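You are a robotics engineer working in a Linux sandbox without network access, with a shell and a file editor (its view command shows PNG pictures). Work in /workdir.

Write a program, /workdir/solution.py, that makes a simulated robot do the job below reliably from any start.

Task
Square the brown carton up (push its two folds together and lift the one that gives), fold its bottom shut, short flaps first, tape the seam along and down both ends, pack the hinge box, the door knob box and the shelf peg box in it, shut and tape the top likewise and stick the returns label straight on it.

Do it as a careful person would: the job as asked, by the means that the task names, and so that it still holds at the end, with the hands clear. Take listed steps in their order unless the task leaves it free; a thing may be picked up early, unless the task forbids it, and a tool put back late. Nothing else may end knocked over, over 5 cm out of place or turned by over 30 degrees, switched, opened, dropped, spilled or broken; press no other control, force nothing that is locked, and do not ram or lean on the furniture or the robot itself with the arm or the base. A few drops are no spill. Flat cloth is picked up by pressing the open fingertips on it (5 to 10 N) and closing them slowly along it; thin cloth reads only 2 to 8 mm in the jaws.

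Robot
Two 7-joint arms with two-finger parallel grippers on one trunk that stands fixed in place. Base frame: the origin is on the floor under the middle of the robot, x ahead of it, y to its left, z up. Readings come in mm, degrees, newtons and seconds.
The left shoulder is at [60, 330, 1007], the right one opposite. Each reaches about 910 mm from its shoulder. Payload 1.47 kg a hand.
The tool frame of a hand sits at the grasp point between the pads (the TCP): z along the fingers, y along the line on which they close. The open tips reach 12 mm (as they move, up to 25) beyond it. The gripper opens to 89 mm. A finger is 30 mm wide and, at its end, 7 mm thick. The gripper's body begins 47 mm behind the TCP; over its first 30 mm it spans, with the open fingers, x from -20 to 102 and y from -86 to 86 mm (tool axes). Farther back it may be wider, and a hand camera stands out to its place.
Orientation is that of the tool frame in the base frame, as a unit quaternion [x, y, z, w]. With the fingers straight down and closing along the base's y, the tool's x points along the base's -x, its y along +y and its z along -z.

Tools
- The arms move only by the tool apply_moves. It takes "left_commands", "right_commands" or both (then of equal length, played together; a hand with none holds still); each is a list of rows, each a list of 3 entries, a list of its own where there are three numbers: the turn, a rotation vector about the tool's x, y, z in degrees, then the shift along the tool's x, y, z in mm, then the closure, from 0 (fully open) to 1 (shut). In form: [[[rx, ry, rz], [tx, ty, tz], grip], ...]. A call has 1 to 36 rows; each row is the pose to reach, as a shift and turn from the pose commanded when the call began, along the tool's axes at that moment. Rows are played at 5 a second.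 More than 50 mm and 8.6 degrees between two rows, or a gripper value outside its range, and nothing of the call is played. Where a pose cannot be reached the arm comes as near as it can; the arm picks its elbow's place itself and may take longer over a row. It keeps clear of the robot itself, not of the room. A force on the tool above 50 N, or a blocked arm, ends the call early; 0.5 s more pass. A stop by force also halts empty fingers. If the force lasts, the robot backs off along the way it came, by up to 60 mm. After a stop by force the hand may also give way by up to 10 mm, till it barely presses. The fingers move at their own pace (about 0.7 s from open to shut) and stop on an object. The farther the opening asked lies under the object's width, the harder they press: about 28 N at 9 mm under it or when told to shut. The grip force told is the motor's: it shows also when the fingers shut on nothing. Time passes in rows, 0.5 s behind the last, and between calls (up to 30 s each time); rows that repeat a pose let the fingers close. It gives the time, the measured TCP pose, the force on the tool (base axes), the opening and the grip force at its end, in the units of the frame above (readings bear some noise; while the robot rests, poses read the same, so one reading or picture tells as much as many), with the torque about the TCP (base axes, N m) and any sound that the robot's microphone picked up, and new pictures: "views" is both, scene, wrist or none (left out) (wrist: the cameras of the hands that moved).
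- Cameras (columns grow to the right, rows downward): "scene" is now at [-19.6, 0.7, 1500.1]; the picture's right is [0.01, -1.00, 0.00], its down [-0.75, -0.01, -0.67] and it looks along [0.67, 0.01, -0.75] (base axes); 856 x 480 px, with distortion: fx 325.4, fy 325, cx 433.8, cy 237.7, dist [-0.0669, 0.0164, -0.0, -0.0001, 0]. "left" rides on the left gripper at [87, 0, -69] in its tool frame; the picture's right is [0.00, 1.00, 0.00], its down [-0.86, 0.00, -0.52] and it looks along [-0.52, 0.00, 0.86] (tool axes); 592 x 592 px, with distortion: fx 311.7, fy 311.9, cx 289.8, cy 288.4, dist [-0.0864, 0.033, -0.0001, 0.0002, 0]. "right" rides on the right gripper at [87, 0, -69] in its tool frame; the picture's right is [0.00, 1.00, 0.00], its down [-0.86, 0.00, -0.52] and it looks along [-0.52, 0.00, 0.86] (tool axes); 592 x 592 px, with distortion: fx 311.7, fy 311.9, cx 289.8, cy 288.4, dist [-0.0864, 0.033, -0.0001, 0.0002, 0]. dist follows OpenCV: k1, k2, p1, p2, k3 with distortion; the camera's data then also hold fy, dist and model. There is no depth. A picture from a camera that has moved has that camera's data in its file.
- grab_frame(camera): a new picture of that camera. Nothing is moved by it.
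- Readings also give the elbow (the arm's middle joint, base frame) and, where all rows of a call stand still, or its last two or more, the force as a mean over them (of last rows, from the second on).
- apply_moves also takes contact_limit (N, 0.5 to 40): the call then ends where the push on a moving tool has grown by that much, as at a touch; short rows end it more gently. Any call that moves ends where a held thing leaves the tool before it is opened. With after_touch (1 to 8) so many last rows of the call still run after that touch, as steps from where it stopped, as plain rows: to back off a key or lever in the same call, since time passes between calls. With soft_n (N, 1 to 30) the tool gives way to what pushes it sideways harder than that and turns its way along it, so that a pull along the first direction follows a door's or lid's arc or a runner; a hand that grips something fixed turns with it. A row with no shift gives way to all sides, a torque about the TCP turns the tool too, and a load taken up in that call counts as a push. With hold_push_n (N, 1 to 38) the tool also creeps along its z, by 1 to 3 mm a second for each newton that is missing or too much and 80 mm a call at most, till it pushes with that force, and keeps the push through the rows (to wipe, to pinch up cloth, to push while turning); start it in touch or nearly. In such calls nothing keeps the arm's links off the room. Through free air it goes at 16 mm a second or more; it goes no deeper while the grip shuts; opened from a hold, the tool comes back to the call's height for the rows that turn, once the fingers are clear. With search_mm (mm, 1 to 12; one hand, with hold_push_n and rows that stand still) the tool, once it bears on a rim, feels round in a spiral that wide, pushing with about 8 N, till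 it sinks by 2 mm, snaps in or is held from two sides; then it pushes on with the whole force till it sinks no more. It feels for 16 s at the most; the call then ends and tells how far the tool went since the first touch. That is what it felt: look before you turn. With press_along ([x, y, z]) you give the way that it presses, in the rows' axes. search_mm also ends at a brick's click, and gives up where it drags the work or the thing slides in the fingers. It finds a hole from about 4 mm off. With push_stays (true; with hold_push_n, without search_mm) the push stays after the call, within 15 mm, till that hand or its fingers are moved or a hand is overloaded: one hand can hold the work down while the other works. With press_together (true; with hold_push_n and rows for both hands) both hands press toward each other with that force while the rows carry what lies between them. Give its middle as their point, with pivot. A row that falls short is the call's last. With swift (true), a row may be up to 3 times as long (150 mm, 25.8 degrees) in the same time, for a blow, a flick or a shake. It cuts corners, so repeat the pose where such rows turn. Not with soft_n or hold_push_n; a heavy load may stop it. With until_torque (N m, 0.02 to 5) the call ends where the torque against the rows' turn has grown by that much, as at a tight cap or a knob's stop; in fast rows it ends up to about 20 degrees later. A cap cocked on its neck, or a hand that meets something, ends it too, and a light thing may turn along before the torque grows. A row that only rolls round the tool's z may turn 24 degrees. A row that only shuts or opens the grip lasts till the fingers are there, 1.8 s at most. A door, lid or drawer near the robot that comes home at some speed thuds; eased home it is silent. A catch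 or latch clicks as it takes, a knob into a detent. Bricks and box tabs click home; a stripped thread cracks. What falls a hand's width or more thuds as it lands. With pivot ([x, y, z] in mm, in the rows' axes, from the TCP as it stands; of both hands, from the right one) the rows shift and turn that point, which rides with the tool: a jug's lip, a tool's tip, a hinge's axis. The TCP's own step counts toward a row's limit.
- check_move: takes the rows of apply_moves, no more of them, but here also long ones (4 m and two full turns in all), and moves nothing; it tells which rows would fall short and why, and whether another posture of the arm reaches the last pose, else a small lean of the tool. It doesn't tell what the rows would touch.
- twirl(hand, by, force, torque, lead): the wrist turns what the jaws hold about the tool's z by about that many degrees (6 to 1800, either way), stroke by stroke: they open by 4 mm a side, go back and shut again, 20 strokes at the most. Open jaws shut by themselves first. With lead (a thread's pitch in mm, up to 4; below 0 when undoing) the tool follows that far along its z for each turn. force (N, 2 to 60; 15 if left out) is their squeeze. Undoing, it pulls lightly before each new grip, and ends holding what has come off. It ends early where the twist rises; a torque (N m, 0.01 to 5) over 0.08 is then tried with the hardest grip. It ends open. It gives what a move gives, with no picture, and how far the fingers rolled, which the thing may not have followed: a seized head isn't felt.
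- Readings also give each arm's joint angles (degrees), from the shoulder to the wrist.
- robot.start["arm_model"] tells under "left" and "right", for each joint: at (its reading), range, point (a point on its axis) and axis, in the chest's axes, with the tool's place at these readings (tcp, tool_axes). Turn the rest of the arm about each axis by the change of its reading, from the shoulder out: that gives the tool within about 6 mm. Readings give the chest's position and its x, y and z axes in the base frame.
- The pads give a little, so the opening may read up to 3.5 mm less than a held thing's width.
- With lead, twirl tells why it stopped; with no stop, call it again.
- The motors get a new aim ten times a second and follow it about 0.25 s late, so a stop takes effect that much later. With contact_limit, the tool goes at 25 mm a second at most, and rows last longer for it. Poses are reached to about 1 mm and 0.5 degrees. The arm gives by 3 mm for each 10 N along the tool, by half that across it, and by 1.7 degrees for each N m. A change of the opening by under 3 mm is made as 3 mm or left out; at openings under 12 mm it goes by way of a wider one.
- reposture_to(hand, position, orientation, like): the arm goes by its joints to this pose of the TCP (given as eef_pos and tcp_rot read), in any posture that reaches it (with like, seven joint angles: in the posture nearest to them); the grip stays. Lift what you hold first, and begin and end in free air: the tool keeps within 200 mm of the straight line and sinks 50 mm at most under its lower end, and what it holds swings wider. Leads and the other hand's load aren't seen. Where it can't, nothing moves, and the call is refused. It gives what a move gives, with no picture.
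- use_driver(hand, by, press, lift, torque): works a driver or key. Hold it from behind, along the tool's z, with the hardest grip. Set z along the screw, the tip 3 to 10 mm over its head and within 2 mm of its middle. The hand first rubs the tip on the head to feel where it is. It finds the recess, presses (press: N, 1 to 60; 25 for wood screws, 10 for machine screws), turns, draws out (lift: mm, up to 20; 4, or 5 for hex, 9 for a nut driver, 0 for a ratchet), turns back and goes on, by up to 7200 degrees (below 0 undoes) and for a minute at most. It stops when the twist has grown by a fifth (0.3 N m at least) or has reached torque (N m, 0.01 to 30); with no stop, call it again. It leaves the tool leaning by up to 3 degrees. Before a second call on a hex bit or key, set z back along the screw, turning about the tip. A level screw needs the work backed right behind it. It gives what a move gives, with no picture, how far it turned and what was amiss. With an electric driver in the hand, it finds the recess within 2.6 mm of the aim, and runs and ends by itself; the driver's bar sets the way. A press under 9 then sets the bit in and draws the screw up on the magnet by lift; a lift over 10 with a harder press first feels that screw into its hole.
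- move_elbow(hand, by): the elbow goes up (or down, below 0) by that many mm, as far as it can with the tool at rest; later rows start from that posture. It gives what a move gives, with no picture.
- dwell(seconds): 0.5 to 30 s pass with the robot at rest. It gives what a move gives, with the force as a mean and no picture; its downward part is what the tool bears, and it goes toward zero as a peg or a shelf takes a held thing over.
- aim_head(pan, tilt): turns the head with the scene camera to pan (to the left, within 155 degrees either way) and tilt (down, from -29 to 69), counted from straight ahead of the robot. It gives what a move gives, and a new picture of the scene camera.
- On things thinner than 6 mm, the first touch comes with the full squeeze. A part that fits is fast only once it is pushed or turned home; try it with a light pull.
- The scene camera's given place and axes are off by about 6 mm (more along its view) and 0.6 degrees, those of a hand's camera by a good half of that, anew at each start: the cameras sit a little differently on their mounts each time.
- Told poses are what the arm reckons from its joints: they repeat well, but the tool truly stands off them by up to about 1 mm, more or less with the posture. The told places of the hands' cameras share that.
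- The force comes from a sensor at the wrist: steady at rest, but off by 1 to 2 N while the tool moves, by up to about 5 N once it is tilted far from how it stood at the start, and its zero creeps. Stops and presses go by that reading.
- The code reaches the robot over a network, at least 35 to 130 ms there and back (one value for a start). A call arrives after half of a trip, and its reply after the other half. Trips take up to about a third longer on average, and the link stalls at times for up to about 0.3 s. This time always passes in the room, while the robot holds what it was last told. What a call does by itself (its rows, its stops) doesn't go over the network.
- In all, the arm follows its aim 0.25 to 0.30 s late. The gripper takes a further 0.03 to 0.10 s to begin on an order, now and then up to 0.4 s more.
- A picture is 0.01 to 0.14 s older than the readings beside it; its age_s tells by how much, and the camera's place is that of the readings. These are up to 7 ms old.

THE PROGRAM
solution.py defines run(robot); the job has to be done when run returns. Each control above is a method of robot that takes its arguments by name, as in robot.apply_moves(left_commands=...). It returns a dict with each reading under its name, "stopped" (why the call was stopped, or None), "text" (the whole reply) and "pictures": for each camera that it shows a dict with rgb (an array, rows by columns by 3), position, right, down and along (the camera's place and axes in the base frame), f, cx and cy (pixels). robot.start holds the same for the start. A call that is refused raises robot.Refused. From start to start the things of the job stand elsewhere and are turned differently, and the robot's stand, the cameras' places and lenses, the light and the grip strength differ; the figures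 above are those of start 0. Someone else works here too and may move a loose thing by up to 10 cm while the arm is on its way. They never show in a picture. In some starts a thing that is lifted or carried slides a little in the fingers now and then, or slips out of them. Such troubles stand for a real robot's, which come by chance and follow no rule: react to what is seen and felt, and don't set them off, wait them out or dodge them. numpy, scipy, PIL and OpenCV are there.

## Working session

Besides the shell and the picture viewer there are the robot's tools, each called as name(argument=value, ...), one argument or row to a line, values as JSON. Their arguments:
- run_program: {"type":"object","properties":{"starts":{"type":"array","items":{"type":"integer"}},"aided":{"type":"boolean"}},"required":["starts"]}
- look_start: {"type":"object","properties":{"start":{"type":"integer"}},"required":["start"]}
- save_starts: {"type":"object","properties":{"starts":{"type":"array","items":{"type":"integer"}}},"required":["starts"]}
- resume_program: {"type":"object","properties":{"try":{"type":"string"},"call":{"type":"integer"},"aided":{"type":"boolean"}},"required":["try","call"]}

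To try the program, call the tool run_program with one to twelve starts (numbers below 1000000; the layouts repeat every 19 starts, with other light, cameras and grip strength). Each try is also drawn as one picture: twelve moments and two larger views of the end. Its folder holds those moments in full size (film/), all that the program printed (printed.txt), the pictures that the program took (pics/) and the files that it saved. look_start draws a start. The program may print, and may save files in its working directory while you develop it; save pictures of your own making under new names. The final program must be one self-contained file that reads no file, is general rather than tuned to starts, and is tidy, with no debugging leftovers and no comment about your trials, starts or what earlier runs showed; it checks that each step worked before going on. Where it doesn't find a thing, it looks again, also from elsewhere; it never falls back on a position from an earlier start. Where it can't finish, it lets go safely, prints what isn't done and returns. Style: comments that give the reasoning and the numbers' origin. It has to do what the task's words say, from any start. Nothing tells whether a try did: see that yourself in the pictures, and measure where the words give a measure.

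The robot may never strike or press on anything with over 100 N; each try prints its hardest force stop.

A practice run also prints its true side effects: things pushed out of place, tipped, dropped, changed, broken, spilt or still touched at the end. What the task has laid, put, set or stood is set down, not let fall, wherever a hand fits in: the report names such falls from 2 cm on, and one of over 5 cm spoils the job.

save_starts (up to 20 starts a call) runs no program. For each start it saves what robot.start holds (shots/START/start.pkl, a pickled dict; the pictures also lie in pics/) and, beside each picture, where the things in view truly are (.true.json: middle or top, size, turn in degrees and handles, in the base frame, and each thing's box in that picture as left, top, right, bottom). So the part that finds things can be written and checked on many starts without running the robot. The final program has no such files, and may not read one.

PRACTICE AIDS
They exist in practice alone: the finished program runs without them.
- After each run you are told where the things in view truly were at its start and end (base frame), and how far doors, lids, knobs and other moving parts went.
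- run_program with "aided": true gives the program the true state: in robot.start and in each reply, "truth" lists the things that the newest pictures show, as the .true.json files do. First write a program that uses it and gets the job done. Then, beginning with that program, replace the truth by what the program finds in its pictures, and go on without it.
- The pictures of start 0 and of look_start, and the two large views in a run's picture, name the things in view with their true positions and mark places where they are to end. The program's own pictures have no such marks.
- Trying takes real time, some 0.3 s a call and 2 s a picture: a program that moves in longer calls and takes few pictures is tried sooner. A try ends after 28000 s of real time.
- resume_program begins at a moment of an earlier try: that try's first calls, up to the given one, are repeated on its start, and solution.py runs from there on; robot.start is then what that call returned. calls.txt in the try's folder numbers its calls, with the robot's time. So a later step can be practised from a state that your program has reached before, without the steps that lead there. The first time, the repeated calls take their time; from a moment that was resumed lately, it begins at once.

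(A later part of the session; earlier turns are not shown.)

```bash
cd /workdir; cat src/01* src/02* src/03*
```

```text
"""Make up a flat carton, pack three small boxes in it, tape it shut and label it.

Lengths are in mm, angles in degrees, forces in N, places in the base frame.
A pose is (position, orientation matrix); a waypoint may add the grip's closure.
"""
import re
from contextlib import suppress

import cv2
import numpy as np
from scipy.spatial.transform import Rotation

LEFT, RIGHT = HANDS = ('left', 'right')
SIDE = {LEFT: 1, RIGHT: -1}
X, Y, UP = np.eye(3)


class Trouble(Exception):
    """A step did not work; the text says what was seen or felt."""


class Shortfall(Trouble):
    """A hand did not get as far as it was sent."""


def require(condition, otherwise):
    if not condition:
        raise Trouble(otherwise)


# ---------------------------------------------------------------- geometry

def vec(*values):
    return np.array(values, float)


def norm(v):
    return np.linalg.norm(v, axis=-1)


def unit(v):
    return v / norm(v)[..., None]


def sin(degrees):
    return np.sin(np.radians(degrees))


def cos(degrees):
    return np.cos(np.radians(degrees))


def heading(yaw):
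    return vec(cos(yaw), sin(yaw), 0)


def yaw_of(v):
    return np.degrees(np.arctan2(v[1], v[0]))


def wrap(degrees, period=360):
    return (degrees + period / 2) % period - period / 2


def at_height(p, z):
    return vec(p[0], p[1], z)


def turn(axis, degrees):
    return Rotation.from_rotvec(unit(axis) * np.radians(degrees)).as_matrix()


def rotvec(R):
    return Rotation.from_matrix(R).as_rotvec()


def angle_between(Ra, Rb):
    return np.degrees(norm(rotvec(Ra.T @ Rb)))


def frame(fingers, camera_side):
    """Tool orientation: fingers along one direction, the camera towards another."""
    z = unit(fingers)
    x = unit(camera_side - z * (camera_side @ z))
    return np.column_stack([x, np.cross(z, x), z])


def steps_between(a, b, step, swing):
    return max(1, int(np.ceil(max(norm(b[0] - a[0]) / step, angle_between(a[1], b[1]) / swing))))


def between(a, b, count):
    """The poses that lead from a to b in so many even steps."""
    r = rotvec(a[1].T @ b[1])
    return [(a[0] + (b[0] - a[0]) * t, a[1] @ Rotation.from_rotvec(r * t).as_matrix())
            for t in np.arange(1, count + 1) / count]


def shifted(pose, by):
    return (pose[0] + by, *pose[1:])



def swung(pose, centre, axis, degrees):
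    """A pose turned about an axis through a point."""
    R = turn(axis, degrees)
    return (centre + R @ (pose[0] - centre), R @ pose[1], *pose[2:])

# ---------------------------------------------------------------- the arms

class Arm:
    """Foresees an arm's joints along a path, for many postures at once.

    The robot follows rows with the least joint motion, so a damped least-squares
    step per row tells beforehand whether a path would wind a joint into its limit
    or pass a singular posture, where the wrist may swing the wrong way round.
    """
    LEVER = 300     # mm that weigh as much as one radian; about a link's length
    STRETCH = 638   # shoulder to wrist, 10 short of the straight arm

    def __init__(self, start, hand):
        model = start['arm_model'][hand]
        chest, axes = np.array(start['chest position']), np.array(start['chest axes'])
        self.side = SIDE[hand]
        self.zero = np.array(model['at'])
        self.low, self.high = np.array(model['range']).T
        self.points = chest + np.array(model['point']) @ axes
        self.axes = unit(np.array(model['axis']) @ axes)
        self.tcp = chest + np.array(model['tcp']) @ axes
        self.tool = Rotation.from_matrix((np.array(model['tool_axes']) @ axes).T).as_matrix()
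        self.shoulder = self.points[0]
        self.wrist = self.tool.T @ (self.points[5] - self.tcp)

    def within_reach(self, waypoint):
        """Leans a waypoint about the fingertips, as far as the arm's length asks; mostly not at all."""
        tip = waypoint[0] + 25 * waypoint[1][:, 2]
        for _ in range(4):
            place, R = waypoint[:2]
            span = R.T @ (self.shoulder - place)
            excess = np.hypot(norm(span[:2]) - norm(self.wrist[:2]), span[2] - self.wrist[2]) - self.STRETCH
            if excess > 0.3:        # a degree brings the wrist about 4.3 nearer
                waypoint = swung(waypoint, tip, np.cross(R[:, 2], tip - self.shoulder), min(excess / 4.3, 12))
        return waypoint

    def forward(self, q):
        """Tool places, tool axes, Jacobians and joint places for the postures q."""
        R, t = np.tile(np.eye(3), (len(q), 1, 1)), np.zeros((len(q), 3))
        points, axes = [], []
        for point, axis, angle in zip(self.points, self.axes, np.radians(q - self.zero).T):
            points.append(R @ point + t)
            axes.append(R @ axis)
            R = R @ Rotation.from_rotvec(angle[:, None] * axis).as_matrix()
            t = points[-1] - R @ point
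        points, axes, p = np.stack(points, 1), np.stack(axes, 1), R @ self.tcp + t
        J = np.concatenate([np.cross(axes, p[:, None] - points) / self.LEVER, axes], 2)
        return p, R @ self.tool, J.transpose(0, 2, 1), points

    def approach(self, q, pose, rounds, damping=1e-4):
        for _ in range(rounds):
            p, R, J, points = self.forward(q)
            error = np.hstack([(pose[0] - p) / self.LEVER, rotvec(pose[1] @ R.transpose(0, 2, 1))])
            JJ = J @ J.transpose(0, 2, 1)
            dq = J.transpose(0, 2, 1) @ np.linalg.solve(JJ + damping * np.eye(6), error[..., None])
            dq = np.degrees(dq[..., 0])
            dq /= np.maximum(1, np.abs(dq).max(1, keepdims=True) / 20)
            q = np.clip(q + dq, self.low, self.high)
        return q, norm(error) * self.LEVER, JJ, points

    def follow(self, q, start, way):
        """The postures at the way's end, and the worst strain met on it (0 is easy)."""
        worst, way = np.zeros(len(q)), [self.within_reach(pose) for pose in way]
        for a, b in zip([start, *way], way):
            for pose in between(a, b, steps_between(a, b, 40, 8)):
                q, miss, JJ, points = self.approach(q, pose, 3)
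                room = np.minimum(q - self.low, self.high - q).min(1)
                agility = np.sqrt(np.abs(np.linalg.eigvalsh(JJ)[:, 0]))
                elbow = points[:, 3] - self.shoulder
                strain = (np.maximum(0, miss - 1) * 2 + np.maximum(0, 15 - room) / 5
                          + np.maximum(0, 0.16 - agility) * 20
                          # the elbow belongs up and out, off the bench and the head
                          + np.maximum(0, 60 - elbow[:, 2]) / 40
                          + np.maximum(0, -self.side * elbow[:, 1] - np.maximum(90, elbow[:, 0])) / 30)
                worst = np.maximum(worst, strain)
        return q, worst

    def postures(self, pose):
        """A spread of the postures that reach a pose, the upper arm not thrown backward."""
        spread = np.random.default_rng(0).uniform(-1, 1, (240, 7))
        seeds = vec(0, 30, 0, 90, 0, 20, 0) + spread * vec(70, 30, 70, 40, 110, 70, 170)
        q, miss, _, _ = self.approach(seeds, pose, 30, 2e-3)
        return q[miss < 1]



# ---------------------------------------------------------------- moving

FULL_OPENING = 88.8
# Each hand changes its posture at a porch on its own side, 160 above the standing
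# carton's flaps; from there it hides nothing on the bench from the head's camera.
PORCH = {LEFT: vec(450, 150, 1130), RIGHT: vec(450, -420, 1130)}
GUN_NOSE = vec(150, 0, 150)     # in the tool's frame; only the gun is ever carried to a porch


def closure(opening):
    return 1 - opening / FULL_OPENING


def fingertips(place, R, opening=0):
    """The waypoint that puts the tips' middle at a place; they reach farther as they shut."""
    beyond = np.interp(opening, (0, 44, 67, FULL_OPENING), (25.6, 24.8, 20.5, 13))
    return place - beyond * R[:, 2], R, closure(opening)


def camera_pose(place, target, top):
    """The tool pose that has the hand's camera look from a place at a target."""
    R = frame(target - place, top) @ turn(Y, 31.3)      # the camera's tilt on the hand
    return place - R @ vec(87, 0, -69), R


class Body:
    """The two hands, moved by waypoints in the base frame."""

    def __init__(self, robot):
        self.robot, self.reading = robot, robot.start
        self.arms = {hand: Arm(robot.start, hand) for hand in HANDS}
        self.aim = {hand: (*self.pose(hand), max(0, closure(self.width(hand)))) for hand in HANDS}
        self.load = {}      # hand -> the width of what it carries

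    def pose(self, hand):
        return (np.array(self.reading[f'{hand}_eef_pos']),
                Rotation.from_quat(self.reading[f'{hand}_tcp_rot']).as_matrix())

    def tip(self, hand):
        """The middle of the shut fingers' tips."""
        place, R = self.pose(hand)
        return place + 25.6 * R[:, 2]

    def outward(self, hand, place):
        """The level direction from a shoulder to a place."""
        return unit(at_height(place - self.arms[hand].shoulder, 0))

    def roll(self, hand, pose):
        """How far the camera's side is turned from outward; the wrist's range ends near 180."""
        return wrap(yaw_of(pose[1][:, 0]) - yaw_of(self.outward(hand, pose[0])))

    def force(self, hand):
        return np.array(self.reading[f'{hand}_ft_force'])

    def width(self, hand):
        return self.reading[f'{hand}_width']

    def joints(self, hand):
        return np.array([self.reading[f'{hand}_joint angles']])

    def settle(self, *hands):
        """Counts further moves from where the hands are, which also takes out their sag."""
        for hand in hands:
            self.aim[hand] = (*self.pose(hand), self.aim[hand][2])

    def note(self, reading):
        """Takes in a reply. Jaws that have closed on by some mm have lost their load."""
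        self.reading = reading
        for hand, width in self.load.items():
            if self.width(hand) < width - 3:
                del self.load[hand]
                raise Trouble(f'the {hand} hand lost what it carried')

    def commands(self, hand, rows):
        p0, R0, _ = self.aim[hand]
        return [[np.degrees(rotvec(R0.T @ R)).tolist(), (R0.T @ (p - p0)).tolist(), float(grip)]
                for p, R, grip in rows]

    def play(self, rows, **options):
        """Plays equally many rows for each hand; tells whether they ended at a touch."""
        while any(rows.values()):
            commands = {f'{hand}_commands': self.commands(hand, rows[hand][:36]) for hand in rows}
            self.note(self.robot.apply_moves(**commands, **options))
            self.aim.update({hand: rows[hand][:36][-1] for hand in rows})
            stop, played = self.reading['stopped'], 36
            if stop:
                self.settle(*HANDS)
                if 'as much as was asked' in stop:
                    return True
                # a flap that the fingers leave counts as a lost thing too, but does no harm
                require('left the tool' in stop, stop)
                played = int(re.search(r'row (\d+)', stop)[1])
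                self.move({hand: [rows[hand][played - 1]] for hand in rows})
            for hand in rows:
                (p, R), (aimed_p, aimed_R, _) = self.pose(hand), self.aim[hand]
                # an arm gives by about 1.3 mm for each newton; more than that is a shortfall
                if (norm(p - aimed_p) > 12 + 1.3 * norm(self.force(hand))
                        or angle_between(R, aimed_R) > 10):
                    self.settle(hand)
                    raise Shortfall(f'the {hand} hand fell short of its aim')
            rows = {hand: rows[hand][played:] for hand in rows}
        return False

    def move(self, ways, step=45, swing=8, **options):
        """Takes the hands together through their waypoints, by so much a row at most."""
        rows, now = {hand: [] for hand in ways}, dict(self.aim)
        for goals in zip(*[map(self.arms[hand].within_reach, way) for hand, way in ways.items()]):
            count = max(steps_between(now[hand], goal, step, swing) for hand, goal in zip(ways, goals))
            for hand, goal in zip(ways, goals):
                grip = goal[2] if len(goal) > 2 and hand not in self.load else now[hand][2]
                rows[hand] += [(*pose, grip) for pose in between(now[hand], goal, count)]
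                now[hand] = rows[hand][-1]
        return self.play(rows, **options)

    def go(self, hand, *way, **options):
        return self.move({hand: way}, **options)

    def shift(self, by, **options):
        return self.move({hand: [shifted(self.aim[hand], by[hand])] for hand in by}, **options)

    def grip(self, opening, *hands):
        self.play({hand: [(*self.aim[hand][:2], closure(opening))] for hand in hands})

    def press(self, hand, newtons, unloaded, way=-UP):
        """Moves a hand on till it pushes that hard, counted from its reading in free air."""
        for _ in range(16):
            lack = newtons + (self.force(hand) - unloaded) @ way
            if abs(lack) < 1.5:
                return
            self.shift({hand: np.clip(lack / 1.8, -5, 5) * way})    # about 1.8 N for each mm
        raise Trouble(f'the {hand} hand finds nothing to press on')

    def porch(self, hand, pose):
        """The porch's pose for a work pose: the tool turns with the arm, so the wrist need not."""
        swing = yaw_of(self.outward(hand, PORCH[hand])) - yaw_of(self.outward(hand, pose[0]))
        R = turn(UP, swing) @ pose[1]
        # a level hand keeps its wrist off the chest, and the gun hangs clear of the carton
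        return PORCH[hand] + 100 * max(0, R[0, 2]) * X + 70 * (hand in self.load) * UP, R

    def retreat(self, hand):
        """The porch, with the tool rolled if that makes the way there easier."""
        place, R = self.porch(hand, self.aim[hand])
        return min([(place, turn(UP, roll) @ R) for roll in (0, -20, 20, -40, 40)], key=lambda pose: round(
            self.arms[hand].follow(self.joints(hand), self.aim[hand], [pose])[1][0]))

    def travel(self, ways):
        """Brings the hands by their porches to their ways' starts, in postures fit for the rest."""
        with suppress(Shortfall):       # near the porch will do, since the posture changes next
            self.move({hand: [self.retreat(hand)] for hand in ways})
        for hand, way in ways.items():
            self.change_posture(hand, way)
        self.move({hand: [self.porch(hand, way[0]), way[0]] for hand, way in ways.items()})
        self.settle(*ways)

    def burden(self, hand, q, start, way):
        """How hard a way is in the postures q, from the porch and back; plain postures are preferred."""
        arm, risen = self.arms[hand], at_height(way[-1][0], max(way[-1][0][2], 980))
        end, strain = arm.follow(q, start, [self.porch(hand, way[0]), *way, (risen, way[-1][1])])
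        back = arm.follow(end, (risen, way[-1][1]), [self.porch(hand, way[-1])])[1]
        return strain + np.minimum(back, 6) / 4 + q[:, :6] ** 2 @ (3, 1, 1, 0, 1, 0) / 200 ** 2

    def easiest(self, hand, ways):
        """Of several ways to do a thing, the one with the least strain and turning."""
        def cost(way):
            porch = self.porch(hand, way[0])
            turning = sum(angle_between(a[1], b[1]) for a, b in zip(way, way[1:]))
            return self.burden(hand, self.arms[hand].postures(porch), porch, way).min() + turning / 180

        return min(ways, key=cost)

    def change_posture(self, hand, way):
        """Goes to the way's porch by the joints, if the way is easier in another posture."""
        arm, now, pose = self.arms[hand], self.joints(hand), self.porch(hand, way[0])
        as_it_is = self.burden(hand, now, self.aim[hand], way)[0]
        if as_it_is < 0.7:
            return
        goals = arm.postures(pose)
        cost = self.burden(hand, goals, pose, way) + np.abs(goals - now).sum(1) / 1000
        for share in np.linspace(0, 1, 13):
            p, R, _, _ = arm.forward(now + share * (goals - now))
            for point in (p, p + R @ (GUN_NOSE if hand in self.load else vec(0, 0, 25))):
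                # on the way it stays over the carton, before the chest and off the other arm
                cost += 10 * ((point[:, 2] < 1010) | (point[:, 0] < 230)
                              | (arm.side * (point[:, 1] + 130) < 40))
        if len(goals) and cost.min() < as_it_is - 0.15:
            self.hop(hand, now[0], goals[cost.argmin()])

    def hop(self, hand, start, goal):
        """Leads the arm along a straight line in its joints; the robot refuses wide swings."""
        if np.abs(goal - start).max() <= 60:
            p, R, _, _ = self.arms[hand].forward(goal[None])
            try:
                self.note(self.robot.reposture_to(
                    hand=hand, position=p[0].tolist(), like=goal.tolist(),
                    orientation=Rotation.from_matrix(R[0]).as_quat().tolist()))
            except self.robot.Refused:
                require(np.abs(goal - start).max() > 10, f'the {hand} arm found no way to its posture')
            else:
                self.settle(hand)
                return require(not self.reading['stopped'], self.reading['stopped'])
        self.hop(hand, start, (start + goal) / 2)
        self.hop(hand, (start + goal) / 2, goal)
```

```bash
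cd /workdir; cat src/04* src/05*
```

```text
# ---------------------------------------------------------------- seeing

BENCH = 720     # height of the bench top


def ramp(value, none, full):
    return np.clip((value - none) / (full - none), 0, 1)


class View:
    """One picture, its camera's geometry, and maps of the colours that matter."""

    def __init__(self, picture, mount):
        self.picture = picture
        self.mount = mount      # the camera's slip on its mount: 3 shifts, 3 turns
        rows, columns = picture['rgb'].shape[:2]
        # in a hand's square picture the gripper's own body fills the lowest sixth
        self.size = vec(columns, rows * (0.84 if rows == columns else 1))
        self.maps = self.colour_maps()

    def camera(self, mount=None):
        mount = self.mount if mount is None else mount
        axes = np.column_stack([self.picture[name] for name in ('right', 'down', 'along')])
        slip = Rotation.from_rotvec(mount[3:], degrees=True).as_matrix()
        return self.picture['position'] + axes @ mount[:3], axes @ slip

    def pixels(self, points, mount=None):
        place, axes = self.camera(mount)
        local = (points - place) @ axes
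        flat = np.clip(local[..., :2] / np.maximum(local[..., 2:], 1), -3, 3)
        pic, r2 = self.picture, (flat ** 2).sum(-1, keepdims=True)
        k1, k2, _, _, k3 = pic['dist']      # the tangential terms stay far under a pixel
        flat = flat * (1 + r2 * (k1 + r2 * (k2 + r2 * k3)))
        return flat * (pic['f'], pic['fy']) + (pic['cx'], pic['cy'])

    def inside(self, pixels):
        return ((pixels > 3) & (pixels < self.size - 4)).all(-1)

    @staticmethod
    def sample(image, pixels):
        pixels = np.clip(pixels, -9, 9999).astype(np.float32)
        return cv2.remap(image, pixels[..., 0], pixels[..., 1], cv2.INTER_LINEAR)

    def colour_maps(self):
        """0 to 1 per pixel for each colour, with the grey bench as the white balance."""
        rgb = cv2.GaussianBlur(self.picture['rgb'].astype(np.float32), (0, 0), 0.6) + 6
        pixels = self.pixels(plan_points(BENCH, 8))
        seen = self.sample(rgb, pixels)[self.inside(pixels)]
        if len(seen) < 200:
            seen = rgb[::8, ::8].reshape(-1, 3)
        tint = np.ptp(seen, axis=1) / seen.max(1)
        dull = seen[(tint < 0.3) & (seen.mean(1) > 60) & (seen.mean(1) < 200)]
        grey = np.median(dull, axis=0) if len(dull) else vec(128, 128, 128)
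        hue, sat, value = cv2.split(cv2.cvtColor(rgb / grey.astype(np.float32), cv2.COLOR_RGB2HSV))

        def near(middle, half):
            return ramp(np.abs(wrap(hue - middle)), half + 6, half)

        return {'card': near(36, 13) * ramp(sat, 0.08, 0.45) * ramp(value, 0.25, 0.4),
                'red': near(4, 13) * ramp(sat, 0.15, 0.5),
                'green': near(122, 35) * ramp(sat, 0.1, 0.33),
                'blue': near(217, 15) * ramp(sat, 0.22, 0.48),
                'white': ramp(value, 1.05, 1.5) * ramp(sat, 0.35, 0.2),
                'grey': ramp(sat, 0.25, 0.15) * ramp(value, 0.3, 0.5),
                'dark': ramp(value, 0.6, 0.3)}

    def shows(self, colour, points):
        """How much of a colour the picture has at these points in the room."""
        pixels = self.pixels(np.atleast_2d(points)[None] if np.ndim(points) < 3 else points)
        return self.sample(self.maps[colour], pixels) * self.inside(pixels)

    def warmth(self, points):
        """The logarithm of red over blue at these points, which neither shade nor exposure changes."""
        pixels = self.pixels(np.array([points]))
        rgb = self.sample(self.picture['rgb'].astype(np.float32), pixels)[0] + 6
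        return np.where(self.inside(pixels)[0], np.log(rgb[:, 0] / rgb[:, 2]), np.nan)

    def scale(self, place):
        """Pixels for each mm at a place."""
        return self.picture['f'] / norm(place - self.camera()[0])


PLAN_CORNER, PLAN_SIZE, CELL = vec(330, -860), vec(640, 1360), 4    # what the arms can reach


def plan_points(z, cell=CELL):
    y, x = np.meshgrid(np.arange(0, PLAN_SIZE[1], cell), np.arange(0, PLAN_SIZE[0], cell))
    return np.stack([x + PLAN_CORNER[0], y + PLAN_CORNER[1], np.full_like(x, z)], -1)


def raster(parts, corner=PLAN_CORNER, size=PLAN_SIZE):
    """1 in the plan's cells that lie under one of the convex parts."""
    image = np.zeros((size // CELL).astype(int), np.uint8)
    for part in parts:
        cells = np.round((part[:, :2] - corner) / CELL).astype(np.int32)
        cv2.fillConvexPoly(image, cv2.convexHull(cells[:, ::-1].copy()), 1)
    return image


def overhead(views, colour, z):
    """A colour's map on the level z, as the mean of the views whose fingers hide it not."""
    points, total, count = plan_points(z), 0, 0
    for view in views:
        clear = view.inside(view.pixels(points)) - view.shows('dark', points)
        total, count = total + clear * view.shows(colour, points), count + clear
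    return total / np.maximum(count, 0.5)


def block(x, y, z):
    """The corners of a block that spans the three ranges."""
    return vec(*[(a, b, c) for a in x for b in y for c in z])


class Thing:
    """A thing as convex parts. Its state is x, y, yaw and what else shapes it."""

    def __init__(self, parts, colours, state, doubt):
        self.parts = parts                  # the rest of the state -> corners of each part
        self.colours = colours
        self.state = np.array(state, float)
        self.doubt = np.array(doubt, float)     # how far each number may be off
        self.match = 0.0                    # share of its outline that the pictures showed

    place = property(lambda self: vec(*self.state[:2], 0))
    yaw = property(lambda self: self.state[2])
    along = property(lambda self: heading(self.state[2]))
    across = property(lambda self: heading(self.state[2] + 90))

    def at(self, along, across, z):
        return self.place + along * self.along + across * self.across + z * UP

    def put(self, parts):
        """Parts given in its own frame, where they are in the room."""
        return [self.place + part @ (self.along, self.across, UP) for part in parts]

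    def corners(self):
        return self.put(self.parts(*self.state[3:]))

    def moved(self, x, y, yaw, *shape):
        state = (x, y, yaw, *shape, *self.state[3 + len(shape):])
        return Thing(self.parts, self.colours, state, self.doubt)

    def outline(self, view):
        """Points round its silhouette, as weights on its corners, with their outward normals."""
        place, axes = view.camera()
        parts = self.corners()
        local = (np.vstack(parts) - place) @ axes
        flat = local[:, :2] / np.maximum(local[:, 2:], 1) * view.picture['f']
        edges, first = [], 0
        for index, part in enumerate(parts):
            ring = first + cv2.convexHull(flat[first:first + len(part)].astype(np.float32),
                                          returnPoints=False)[:, 0]
            sides = flat[np.roll(ring, -1)] - flat[ring]
            normals = sides[:, ::-1] * (1, -1) / (norm(sides)[:, None] + 1e-9)
            edges.append((index, ring, sides, normals))
            first += len(part)
        weights, outward, one = [], [], np.eye(len(flat))
        for index, ring, sides, normals in edges:
            for a, b, side, normal in zip(ring, np.roll(ring, -1), sides, normals):
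                count = int(min(norm(side) / 4 + 0.5, 30))
                t = (np.arange(count)[:, None] + 0.5) / max(count, 1)
                mix = one[a] * (1 - t) + one[b] * t
                for other, others_ring, _, others_normals in edges:
                    if other != index:
                        beyond = (mix @ flat + 3 * normal)[:, None] - flat[others_ring]
                        mix = mix[((beyond * others_normals).sum(-1) > 0).any(1)]
                weights.append(mix)
                outward.append(np.tile(normal, (len(mix), 1)))
        return np.vstack(weights), np.vstack(outward)

    def edges_in(self, view, reach):
        """Where the picture has the thing's colour end, within reach (mm) of its outline."""
        weights, normals = self.outline(view)
        points = weights @ np.vstack(self.corners())
        pixels = view.pixels(points)
        shown = view.inside(pixels)
        weights, normals, pixels = weights[shown], normals[shown], pixels[shown]
        if not len(pixels):
            return weights, normals, pixels, np.zeros(0)
        span = max(2.5, reach * view.scale(points.mean(0)))
        offsets = np.arange(-span - 2, span + 2.1, 0.5)
        rays = pixels[:, None] + offsets[:, None] * normals[:, None]
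        profile = np.minimum(1, sum(view.sample(view.maps[c], rays) for c in self.colours))
        fall = profile[:, :-6] - profile[:, 6:]     # over three pixels, a blurred edge's width
        best = (fall * (1 - 0.3 * (offsets[3:-3] / span) ** 2)).argmax(1)
        rows, window = np.arange(len(best)), best[:, None] + np.arange(6)
        slope = np.maximum(profile[:, :-1] - profile[:, 1:], 0)[rows[:, None], window] ** 2 + 1e-9
        offset = (slope * (offsets[window] + 0.25)).sum(1) / slope.sum(1)
        return weights, normals, pixels + offset[:, None] * normals, ramp(fall[rows, best], 0.15, 0.5)


def fit(things, views, reach=16, mounts=()):
    """Moves the things' outlines onto the pictures' edges, ignoring what hides them.

    The given camera mounts, pairs of (slip, doubt), are fitted along with them.
    """
    unknowns = [(thing.state, thing.doubt) for thing in things] + list(mounts)
    before = np.concatenate([values for values, _ in unknowns])
    doubt = np.concatenate([doubt for _, doubt in unknowns])
    cuts = np.cumsum([len(values) for values, _ in unknowns])[:-1]

    def put(numbers):
        for (values, _), new in zip(unknowns, np.split(numbers, cuts)):
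            values[:] = new

    def gaps(numbers):
        put(numbers)
        corners = {thing: np.vstack(thing.corners()) for thing in things}
        return np.concatenate([((view.pixels(weights @ corners[thing]) - seen) * normals).sum(1)
                               for thing, view, weights, normals, seen, _ in found])

    now = before.copy()
    for span in np.geomspace(reach, 3, 6):
        found = [(thing, view, *thing.edges_in(view, span)) for thing in things for view in views]
        sharp = np.concatenate([entry[-1] for entry in found])
        gap = gaps(now)
        J = np.column_stack([gaps(now + step) - gap for step in np.diag(doubt / 100)]) * 100
        change = np.zeros(len(now))
        for tolerance in np.geomspace(span / 2, max(span / 8, 0.6), 4):
            # neighbouring samples share their errors, so each counts for a third
            trust = sharp / (1 + ((gap + J @ change) / tolerance) ** 2) ** 2 / 3
            change = np.linalg.solve(J.T @ (J * trust[:, None]) + np.eye(len(now)),
                                     (before - now) / doubt - J.T @ (trust * gap))
        now += change * doubt
        put(now)
    gap = np.split(np.abs(gaps(now)), np.cumsum([len(entry[-1]) for entry in found]))
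    for thing in things:        # an edge agrees within 1.5 pixels or 1.2 mm
        agrees = np.concatenate([entry[-1] * (off < max(1.5, 1.2 * entry[1].scale(thing.at(0, 0, BENCH))))
                                 for entry, off in zip(found, gap) if entry[0] is thing])
        thing.match = agrees.sum() / max(20, len(agrees))


def best_fit(guesses, views, reach=16):
    for guess in guesses:
        fit([guess], views, reach)
    return max(guesses, key=lambda guess: guess.match)


def search(thing, views, bench, taken):
    """Finds a low thing anywhere: where its colour best fills its shape and ends round it."""
    level = np.vstack(thing.corners())[:, 2].max()
    seen = overhead(views, thing.colours[0], level) * (raster([bench]) > raster(taken))
    yaws, scores, guesses = range(-180, 180, 10), [], []
    for yaw in yaws:
        shape = raster(thing.moved(0, 0, yaw).corners(), vec(-248, -248), vec(500, 500))
        ring = cv2.dilate(shape, np.ones((9, 9))) - shape
        scores.append(cv2.filter2D(seen, -1, shape / shape.sum() - ring / ring.sum(),
                                   borderType=cv2.BORDER_CONSTANT))
    scores, points = np.array(scores), plan_points(0)
    for _ in range(5):      # look-alikes, such as the white leaflet, lose on their outlines
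        index, *cell = np.unravel_index(scores.argmax(), scores.shape)
        guesses.append(thing.moved(*points[tuple(cell)][:2], yaws[index]))
        scores[:, norm(points - guesses[-1].place) < 70] = -1
    return best_fit(guesses, views)


def bench_top(views):
    """Points that span the largest grey patch, kept off its rim, where the red floor shows."""
    grey = cv2.erode((overhead(views, 'grey', BENCH) > 0.6).astype(np.uint8), np.ones((7, 7)))
    count, patches, stats, _ = cv2.connectedComponentsWithStats(grey)
    require(count > 1, 'the bench is not in view')
    return plan_points(BENCH)[patches == 1 + stats[1:, cv2.CC_STAT_AREA].argmax()]


# ---------------------------------------------------------------- the things
# Their sizes are measured on the things themselves.

LONG, SHORT, FLAP = 220, 150, 75        # the carton's walls from fold to fold, and its flaps
FLAT_HALF, TUBE_HALF = 187, 126.5       # flat: middle to fold, middle to the flaps' edges
# The long flaps' hinges while it stands on its top flaps, and once it is turned over;
# the short flaps' hinges lie 3 lower, and the shut flaps' face 2 higher.
BOTTOM_RIM, TOP_RIM = BENCH + 177, BENCH + 103
BOXES = {'hinge box': ('blue', 100, 52, 36), 'door knob box': ('green', 70, 45, 38),
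         'shelf peg box': ('red', 65, 42, 30)}
LABEL_LENGTH, LABEL_WIDTH, FEEDER_TOP = 114, 76, BENCH + 75
FEEDER = [block((-57, 57), (-38, 38), (FEEDER_TOP,)), block((-34, 84), (-55, 55), (BENCH + 30,))]
HANDLE_HEIGHT = BENCH + 29
ROLLER = vec(235, -34, 0)               # in the gun's frame, from the handle's middle


def disc(x, y, z, radius):
    return vec(*[vec(x, y, z) + radius * heading(a) for a in range(0, 360, 15)])


GUN = [block((-58, 72), (-11, 11), (BENCH,)), disc(130, 27, BENCH, 56),
       block((60, 250), (-50, 0), (BENCH,))]


def flat_carton():
    """Its yaw runs from the fold beside the upper short wall to the other fold."""
    parts = [block((-FLAT_HALF, FLAT_HALF), (-50, 50), (1, 10)),
             block((-33, 183), (-TUBE_HALF, TUBE_HALF), (9, 13)),
             block((-183, 33), (-TUBE_HALF, TUBE_HALF), (0, 4)),
             block((-183, -39), (-124, 124), (4, 10)), block((39, 183), (-124, 124), (2, 8))]
    return Thing(lambda: [part + BENCH * UP for part in parts], ['card'], (0, 0, 0), (20, 20, 8))


def lying_tube(place, yaw, skew):
    """Its place is the middle of the long wall that it lies on."""
    def parts(skew):
        wall = vec(cos(skew), 0, sin(skew))
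        return [block((-LONG / 2 - 2, LONG / 2 + 2), (-TUBE_HALF, TUBE_HALF), (-2, SHORT + 3))
                @ (X, Y, wall) + (BENCH + 4) * UP]
    return Thing(parts, ['card'], (*place[:2], yaw, skew), (20, 20, 8, 15))


def standing_carton(rim, place, yaw, skew=90, flaps=(0, 0, 0, 0)):
    """Its yaw runs along the seam, away from the robot. The upper flaps are the near and far
    short ones, then the left and right long ones; at 0 they stand up, at 90 they are shut."""
    def parts(skew, *flaps):
        short, end, card = heading(skew), heading(skew - 90), 4 / max(sin(skew), 0.3)
        walls = block(vec(-1, 1) * (LONG / 2 + card), vec(-1, 1) * (SHORT / 2 + card), (BENCH, rim))
        hinges = [(side * 112 * X + (rim - 3) * UP, side * end, 72 * short) for side in (-1, 1)]
        hinges += [(side * 77 * short + rim * UP, side * Y, 108 * X) for side in (1, -1)]
        return [walls @ (X, short, UP)] + [
            hinge + block((-1, 1), (0, FLAP), (-2, 2))
            @ (half, UP * cos(fold) - out * sin(fold), out * cos(fold) + UP * sin(fold))
            for (hinge, out, half), fold in zip(hinges, flaps)]
    return Thing(parts, ['card'], (*place[:2], yaw, skew, *flaps), (20, 20, 8, 6, 12, 12, 12, 12))


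def small_box(name, floor=BENCH):
    colour, length, width, height = BOXES[name]
    body = block((-length / 2, length / 2), (-width / 2, width / 2), (floor, floor + height))
    return Thing(lambda: [body], [colour, 'white'], (0, 0, 0), (15, 15, 20))


def label_sheet(z):
    sheet = block((-LABEL_LENGTH / 2, LABEL_LENGTH / 2), (-LABEL_WIDTH / 2, LABEL_WIDTH / 2), (z,))
    return Thing(lambda: [sheet], ['white'], (0, 0, 0), (15, 15, 10))


HANDLE = block((-57.5, 72), (-10, 10), (-15, 15))


def tape_gun():
    """Its red parts: the handle, whose middle is its place, and the roll's hub."""
    parts = [HANDLE + HANDLE_HEIGHT * UP, disc(130, 27, HANDLE_HEIGHT + 25.5, 36.5)]
    return Thing(lambda: parts, ['red'], (0, 0, 0), (15, 15, 8))


def fallen_gun(handle, twist, roll):
    """The handle and the tape roll of a gun that lies rolled by quarter turns about its handle.
    On edge it rests on the handle's end, and on its nose or its tape roll."""
    pitch, height = {0: (0, 29), 90: (7, 18), 180: (0, 26), 270: (21, 30)}[roll]

    def parts(roll):
        R = turn(Y, -pitch) @ turn(X, roll)
        return [part @ R.T + (BENCH + height) * UP
                for part in (HANDLE, np.vstack([disc(130, 27, z, 56) for z in (-25, 25)]))]
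    return Thing(parts, ['red', 'card'], (*handle.place[:2], handle.yaw + twist, roll), (15, 15, 8, 2))



# ---------------------------------------------------------------- where to work

def patch(along, across):
    return block(along, across, (0,))


def room_round(parts):
    """For each cell of the plan, its distance from the parts; below 0 inside them."""
    filled = raster(parts)
    outside, inside = (cv2.distanceTransform(image, cv2.DIST_L2, 5) for image in (1 - filled, filled))
    return CELL * (np.minimum(outside, 999) - inside)


def least(room, parts, places=np.zeros((1, 3))):
    """The least value of a plan under the parts, for each of the places that they are moved to."""
    corner = np.vstack(parts).min(0)[:2]
    cells = np.argwhere(raster(parts, corner, vec(900, 900))[::2, ::2]) * 2
    cells = cells + ((places[:, None, :2] + corner - PLAN_CORNER) / CELL).round().astype(int)
    cells = np.clip(cells, 0, np.array(room.shape) - 1)
    return room[cells[..., 0], cells[..., 1]].min(1)


class Site(Thing):
    """The room that a step takes on the bench, about the thing that it works on."""
    MARGIN = 25

    def __init__(self, room, stand, reach, aside=-np.inf):
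        super().__init__(lambda: room, [], (0, 0, 0), ())
        self.stand = stand      # what has to lie on the bench
        self.reach = reach      # a hand, where it has to get, and how far from its shoulder that may be
        self.aside = aside      # how far its axis has to pass to the left of the right shoulder

    def choose(self, wish, yaws, obstacles, bench, arms):
        """Takes the pose nearest to the wish (x, y, yaw) that leaves it room and is in reach."""
        room, off_bench = room_round(obstacles), room_round([bench])
        offsets = np.arange(-240, 241, 12)
        places = vec(*[(wish[0] + x, wish[1] + y, 0) for x in offsets for y in offsets])
        choices = []
        for yaw in yaws:
            self.state[:] = 0, 0, yaw
            lack = (np.maximum(0, self.MARGIN - least(room, self.corners(), places))
                    + np.maximum(0, -least(-off_bench, self.put([self.stand]), places)))
            lack += np.maximum(0, self.aside - (places - arms[RIGHT].shoulder) @ self.across)
            for hand, along, across, limit in self.reach:
                span = places + self.at(along, across, 0) - at_height(arms[hand].shoulder, 0)
                lack += np.maximum(0, norm(span) - limit)
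            cost = 20 * lack + norm(places[:, :2] - wish[:2]) + 2 * abs(wrap(yaw - wish[2]))
            choices.append((cost.min(), *places[cost.argmin(), :2], yaw))
        self.state[:] = min(choices)[1:]
        return self


def squaring_site():
    """The flat carton, a hand at each fold, and the left hand coming for its near flap."""
    return Site([patch((-FLAT_HALF, FLAT_HALF), (-TUBE_HALF, TUBE_HALF)),
                 patch((-245, -FLAT_HALF), (-100, 25)), patch((FLAT_HALF, 250), (-20, 20)),
                 patch((-230, 0), (-280, -120))],
                patch((-200, 200), (-40, 40)), [(LEFT, -200, 0, 725), (RIGHT, 200, 0, 715), (LEFT, 0, -121, 820)])


def shearing_site():
    """The standing carton, its far wall held while the near one swings from side to side."""
    far = patch((-115, 115), (79, 79))
    swings = [np.vstack([far, far - (SHORT + 8) * heading(skew)]) for skew in (35, 65, 90, 115, 145)]
    return Site(swings, patch((-110, 110), (-55, 79)), [(LEFT, -80, 77, 750), (RIGHT, 200, 0, 650)])


def taping_site():
    """The standing carton, and the gun's nose beyond both ends of its seam. The right wrist runs
    170 beside the seam and cannot come within 210 of its shoulder; the carton may turn a little."""
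    return Site([patch((-120, 120), (-90, 90)), patch((-260, 170), (-35, 35))],
                patch((-65, 65), (-45, 45)), [(LEFT, -60, 30, 720), (RIGHT, 112, 0, 690)], 432)


def packing_site():
    """The carton as it turns over, the left hand beside it, and that hand's reach into it."""
    return Site([patch((-150, 150), (-80, 80)), patch((-30, 30), (80, 170))],
                patch((-85, 85), (-70, 70)), [(LEFT, 33, 6, 725)])


def hand_room(grasp, parts):
    """The least distance of the fingers, the knuckles and the body from what stands as high as they."""
    place, R, grip = grasp
    half = (1 - grip) * FULL_OPENING / 2
    hand = Thing(None, [], (*place[:2], yaw_of(R[:, 0])), ())
    return min(least(room_round([part for part in parts if part[:, 2].max() > place[2] + height]),
                     hand.put([patch(along, (-across, across))]))[0]
               for along, across, height in (((-16, 16), half + 14, -22), ((-18, 18), 50 + 0.8 * half, 20),
                                             ((-25, 105), 45, 50)))


def parking_site():
    """A small box, and the open fingers on either side of it."""
    return Site([patch((-50, 50), (-30, 30)), patch((-15, 15), (-65, 65))],
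                patch((-60, 60), (-40, 40)), [(LEFT, 0, 0, 690)])
```

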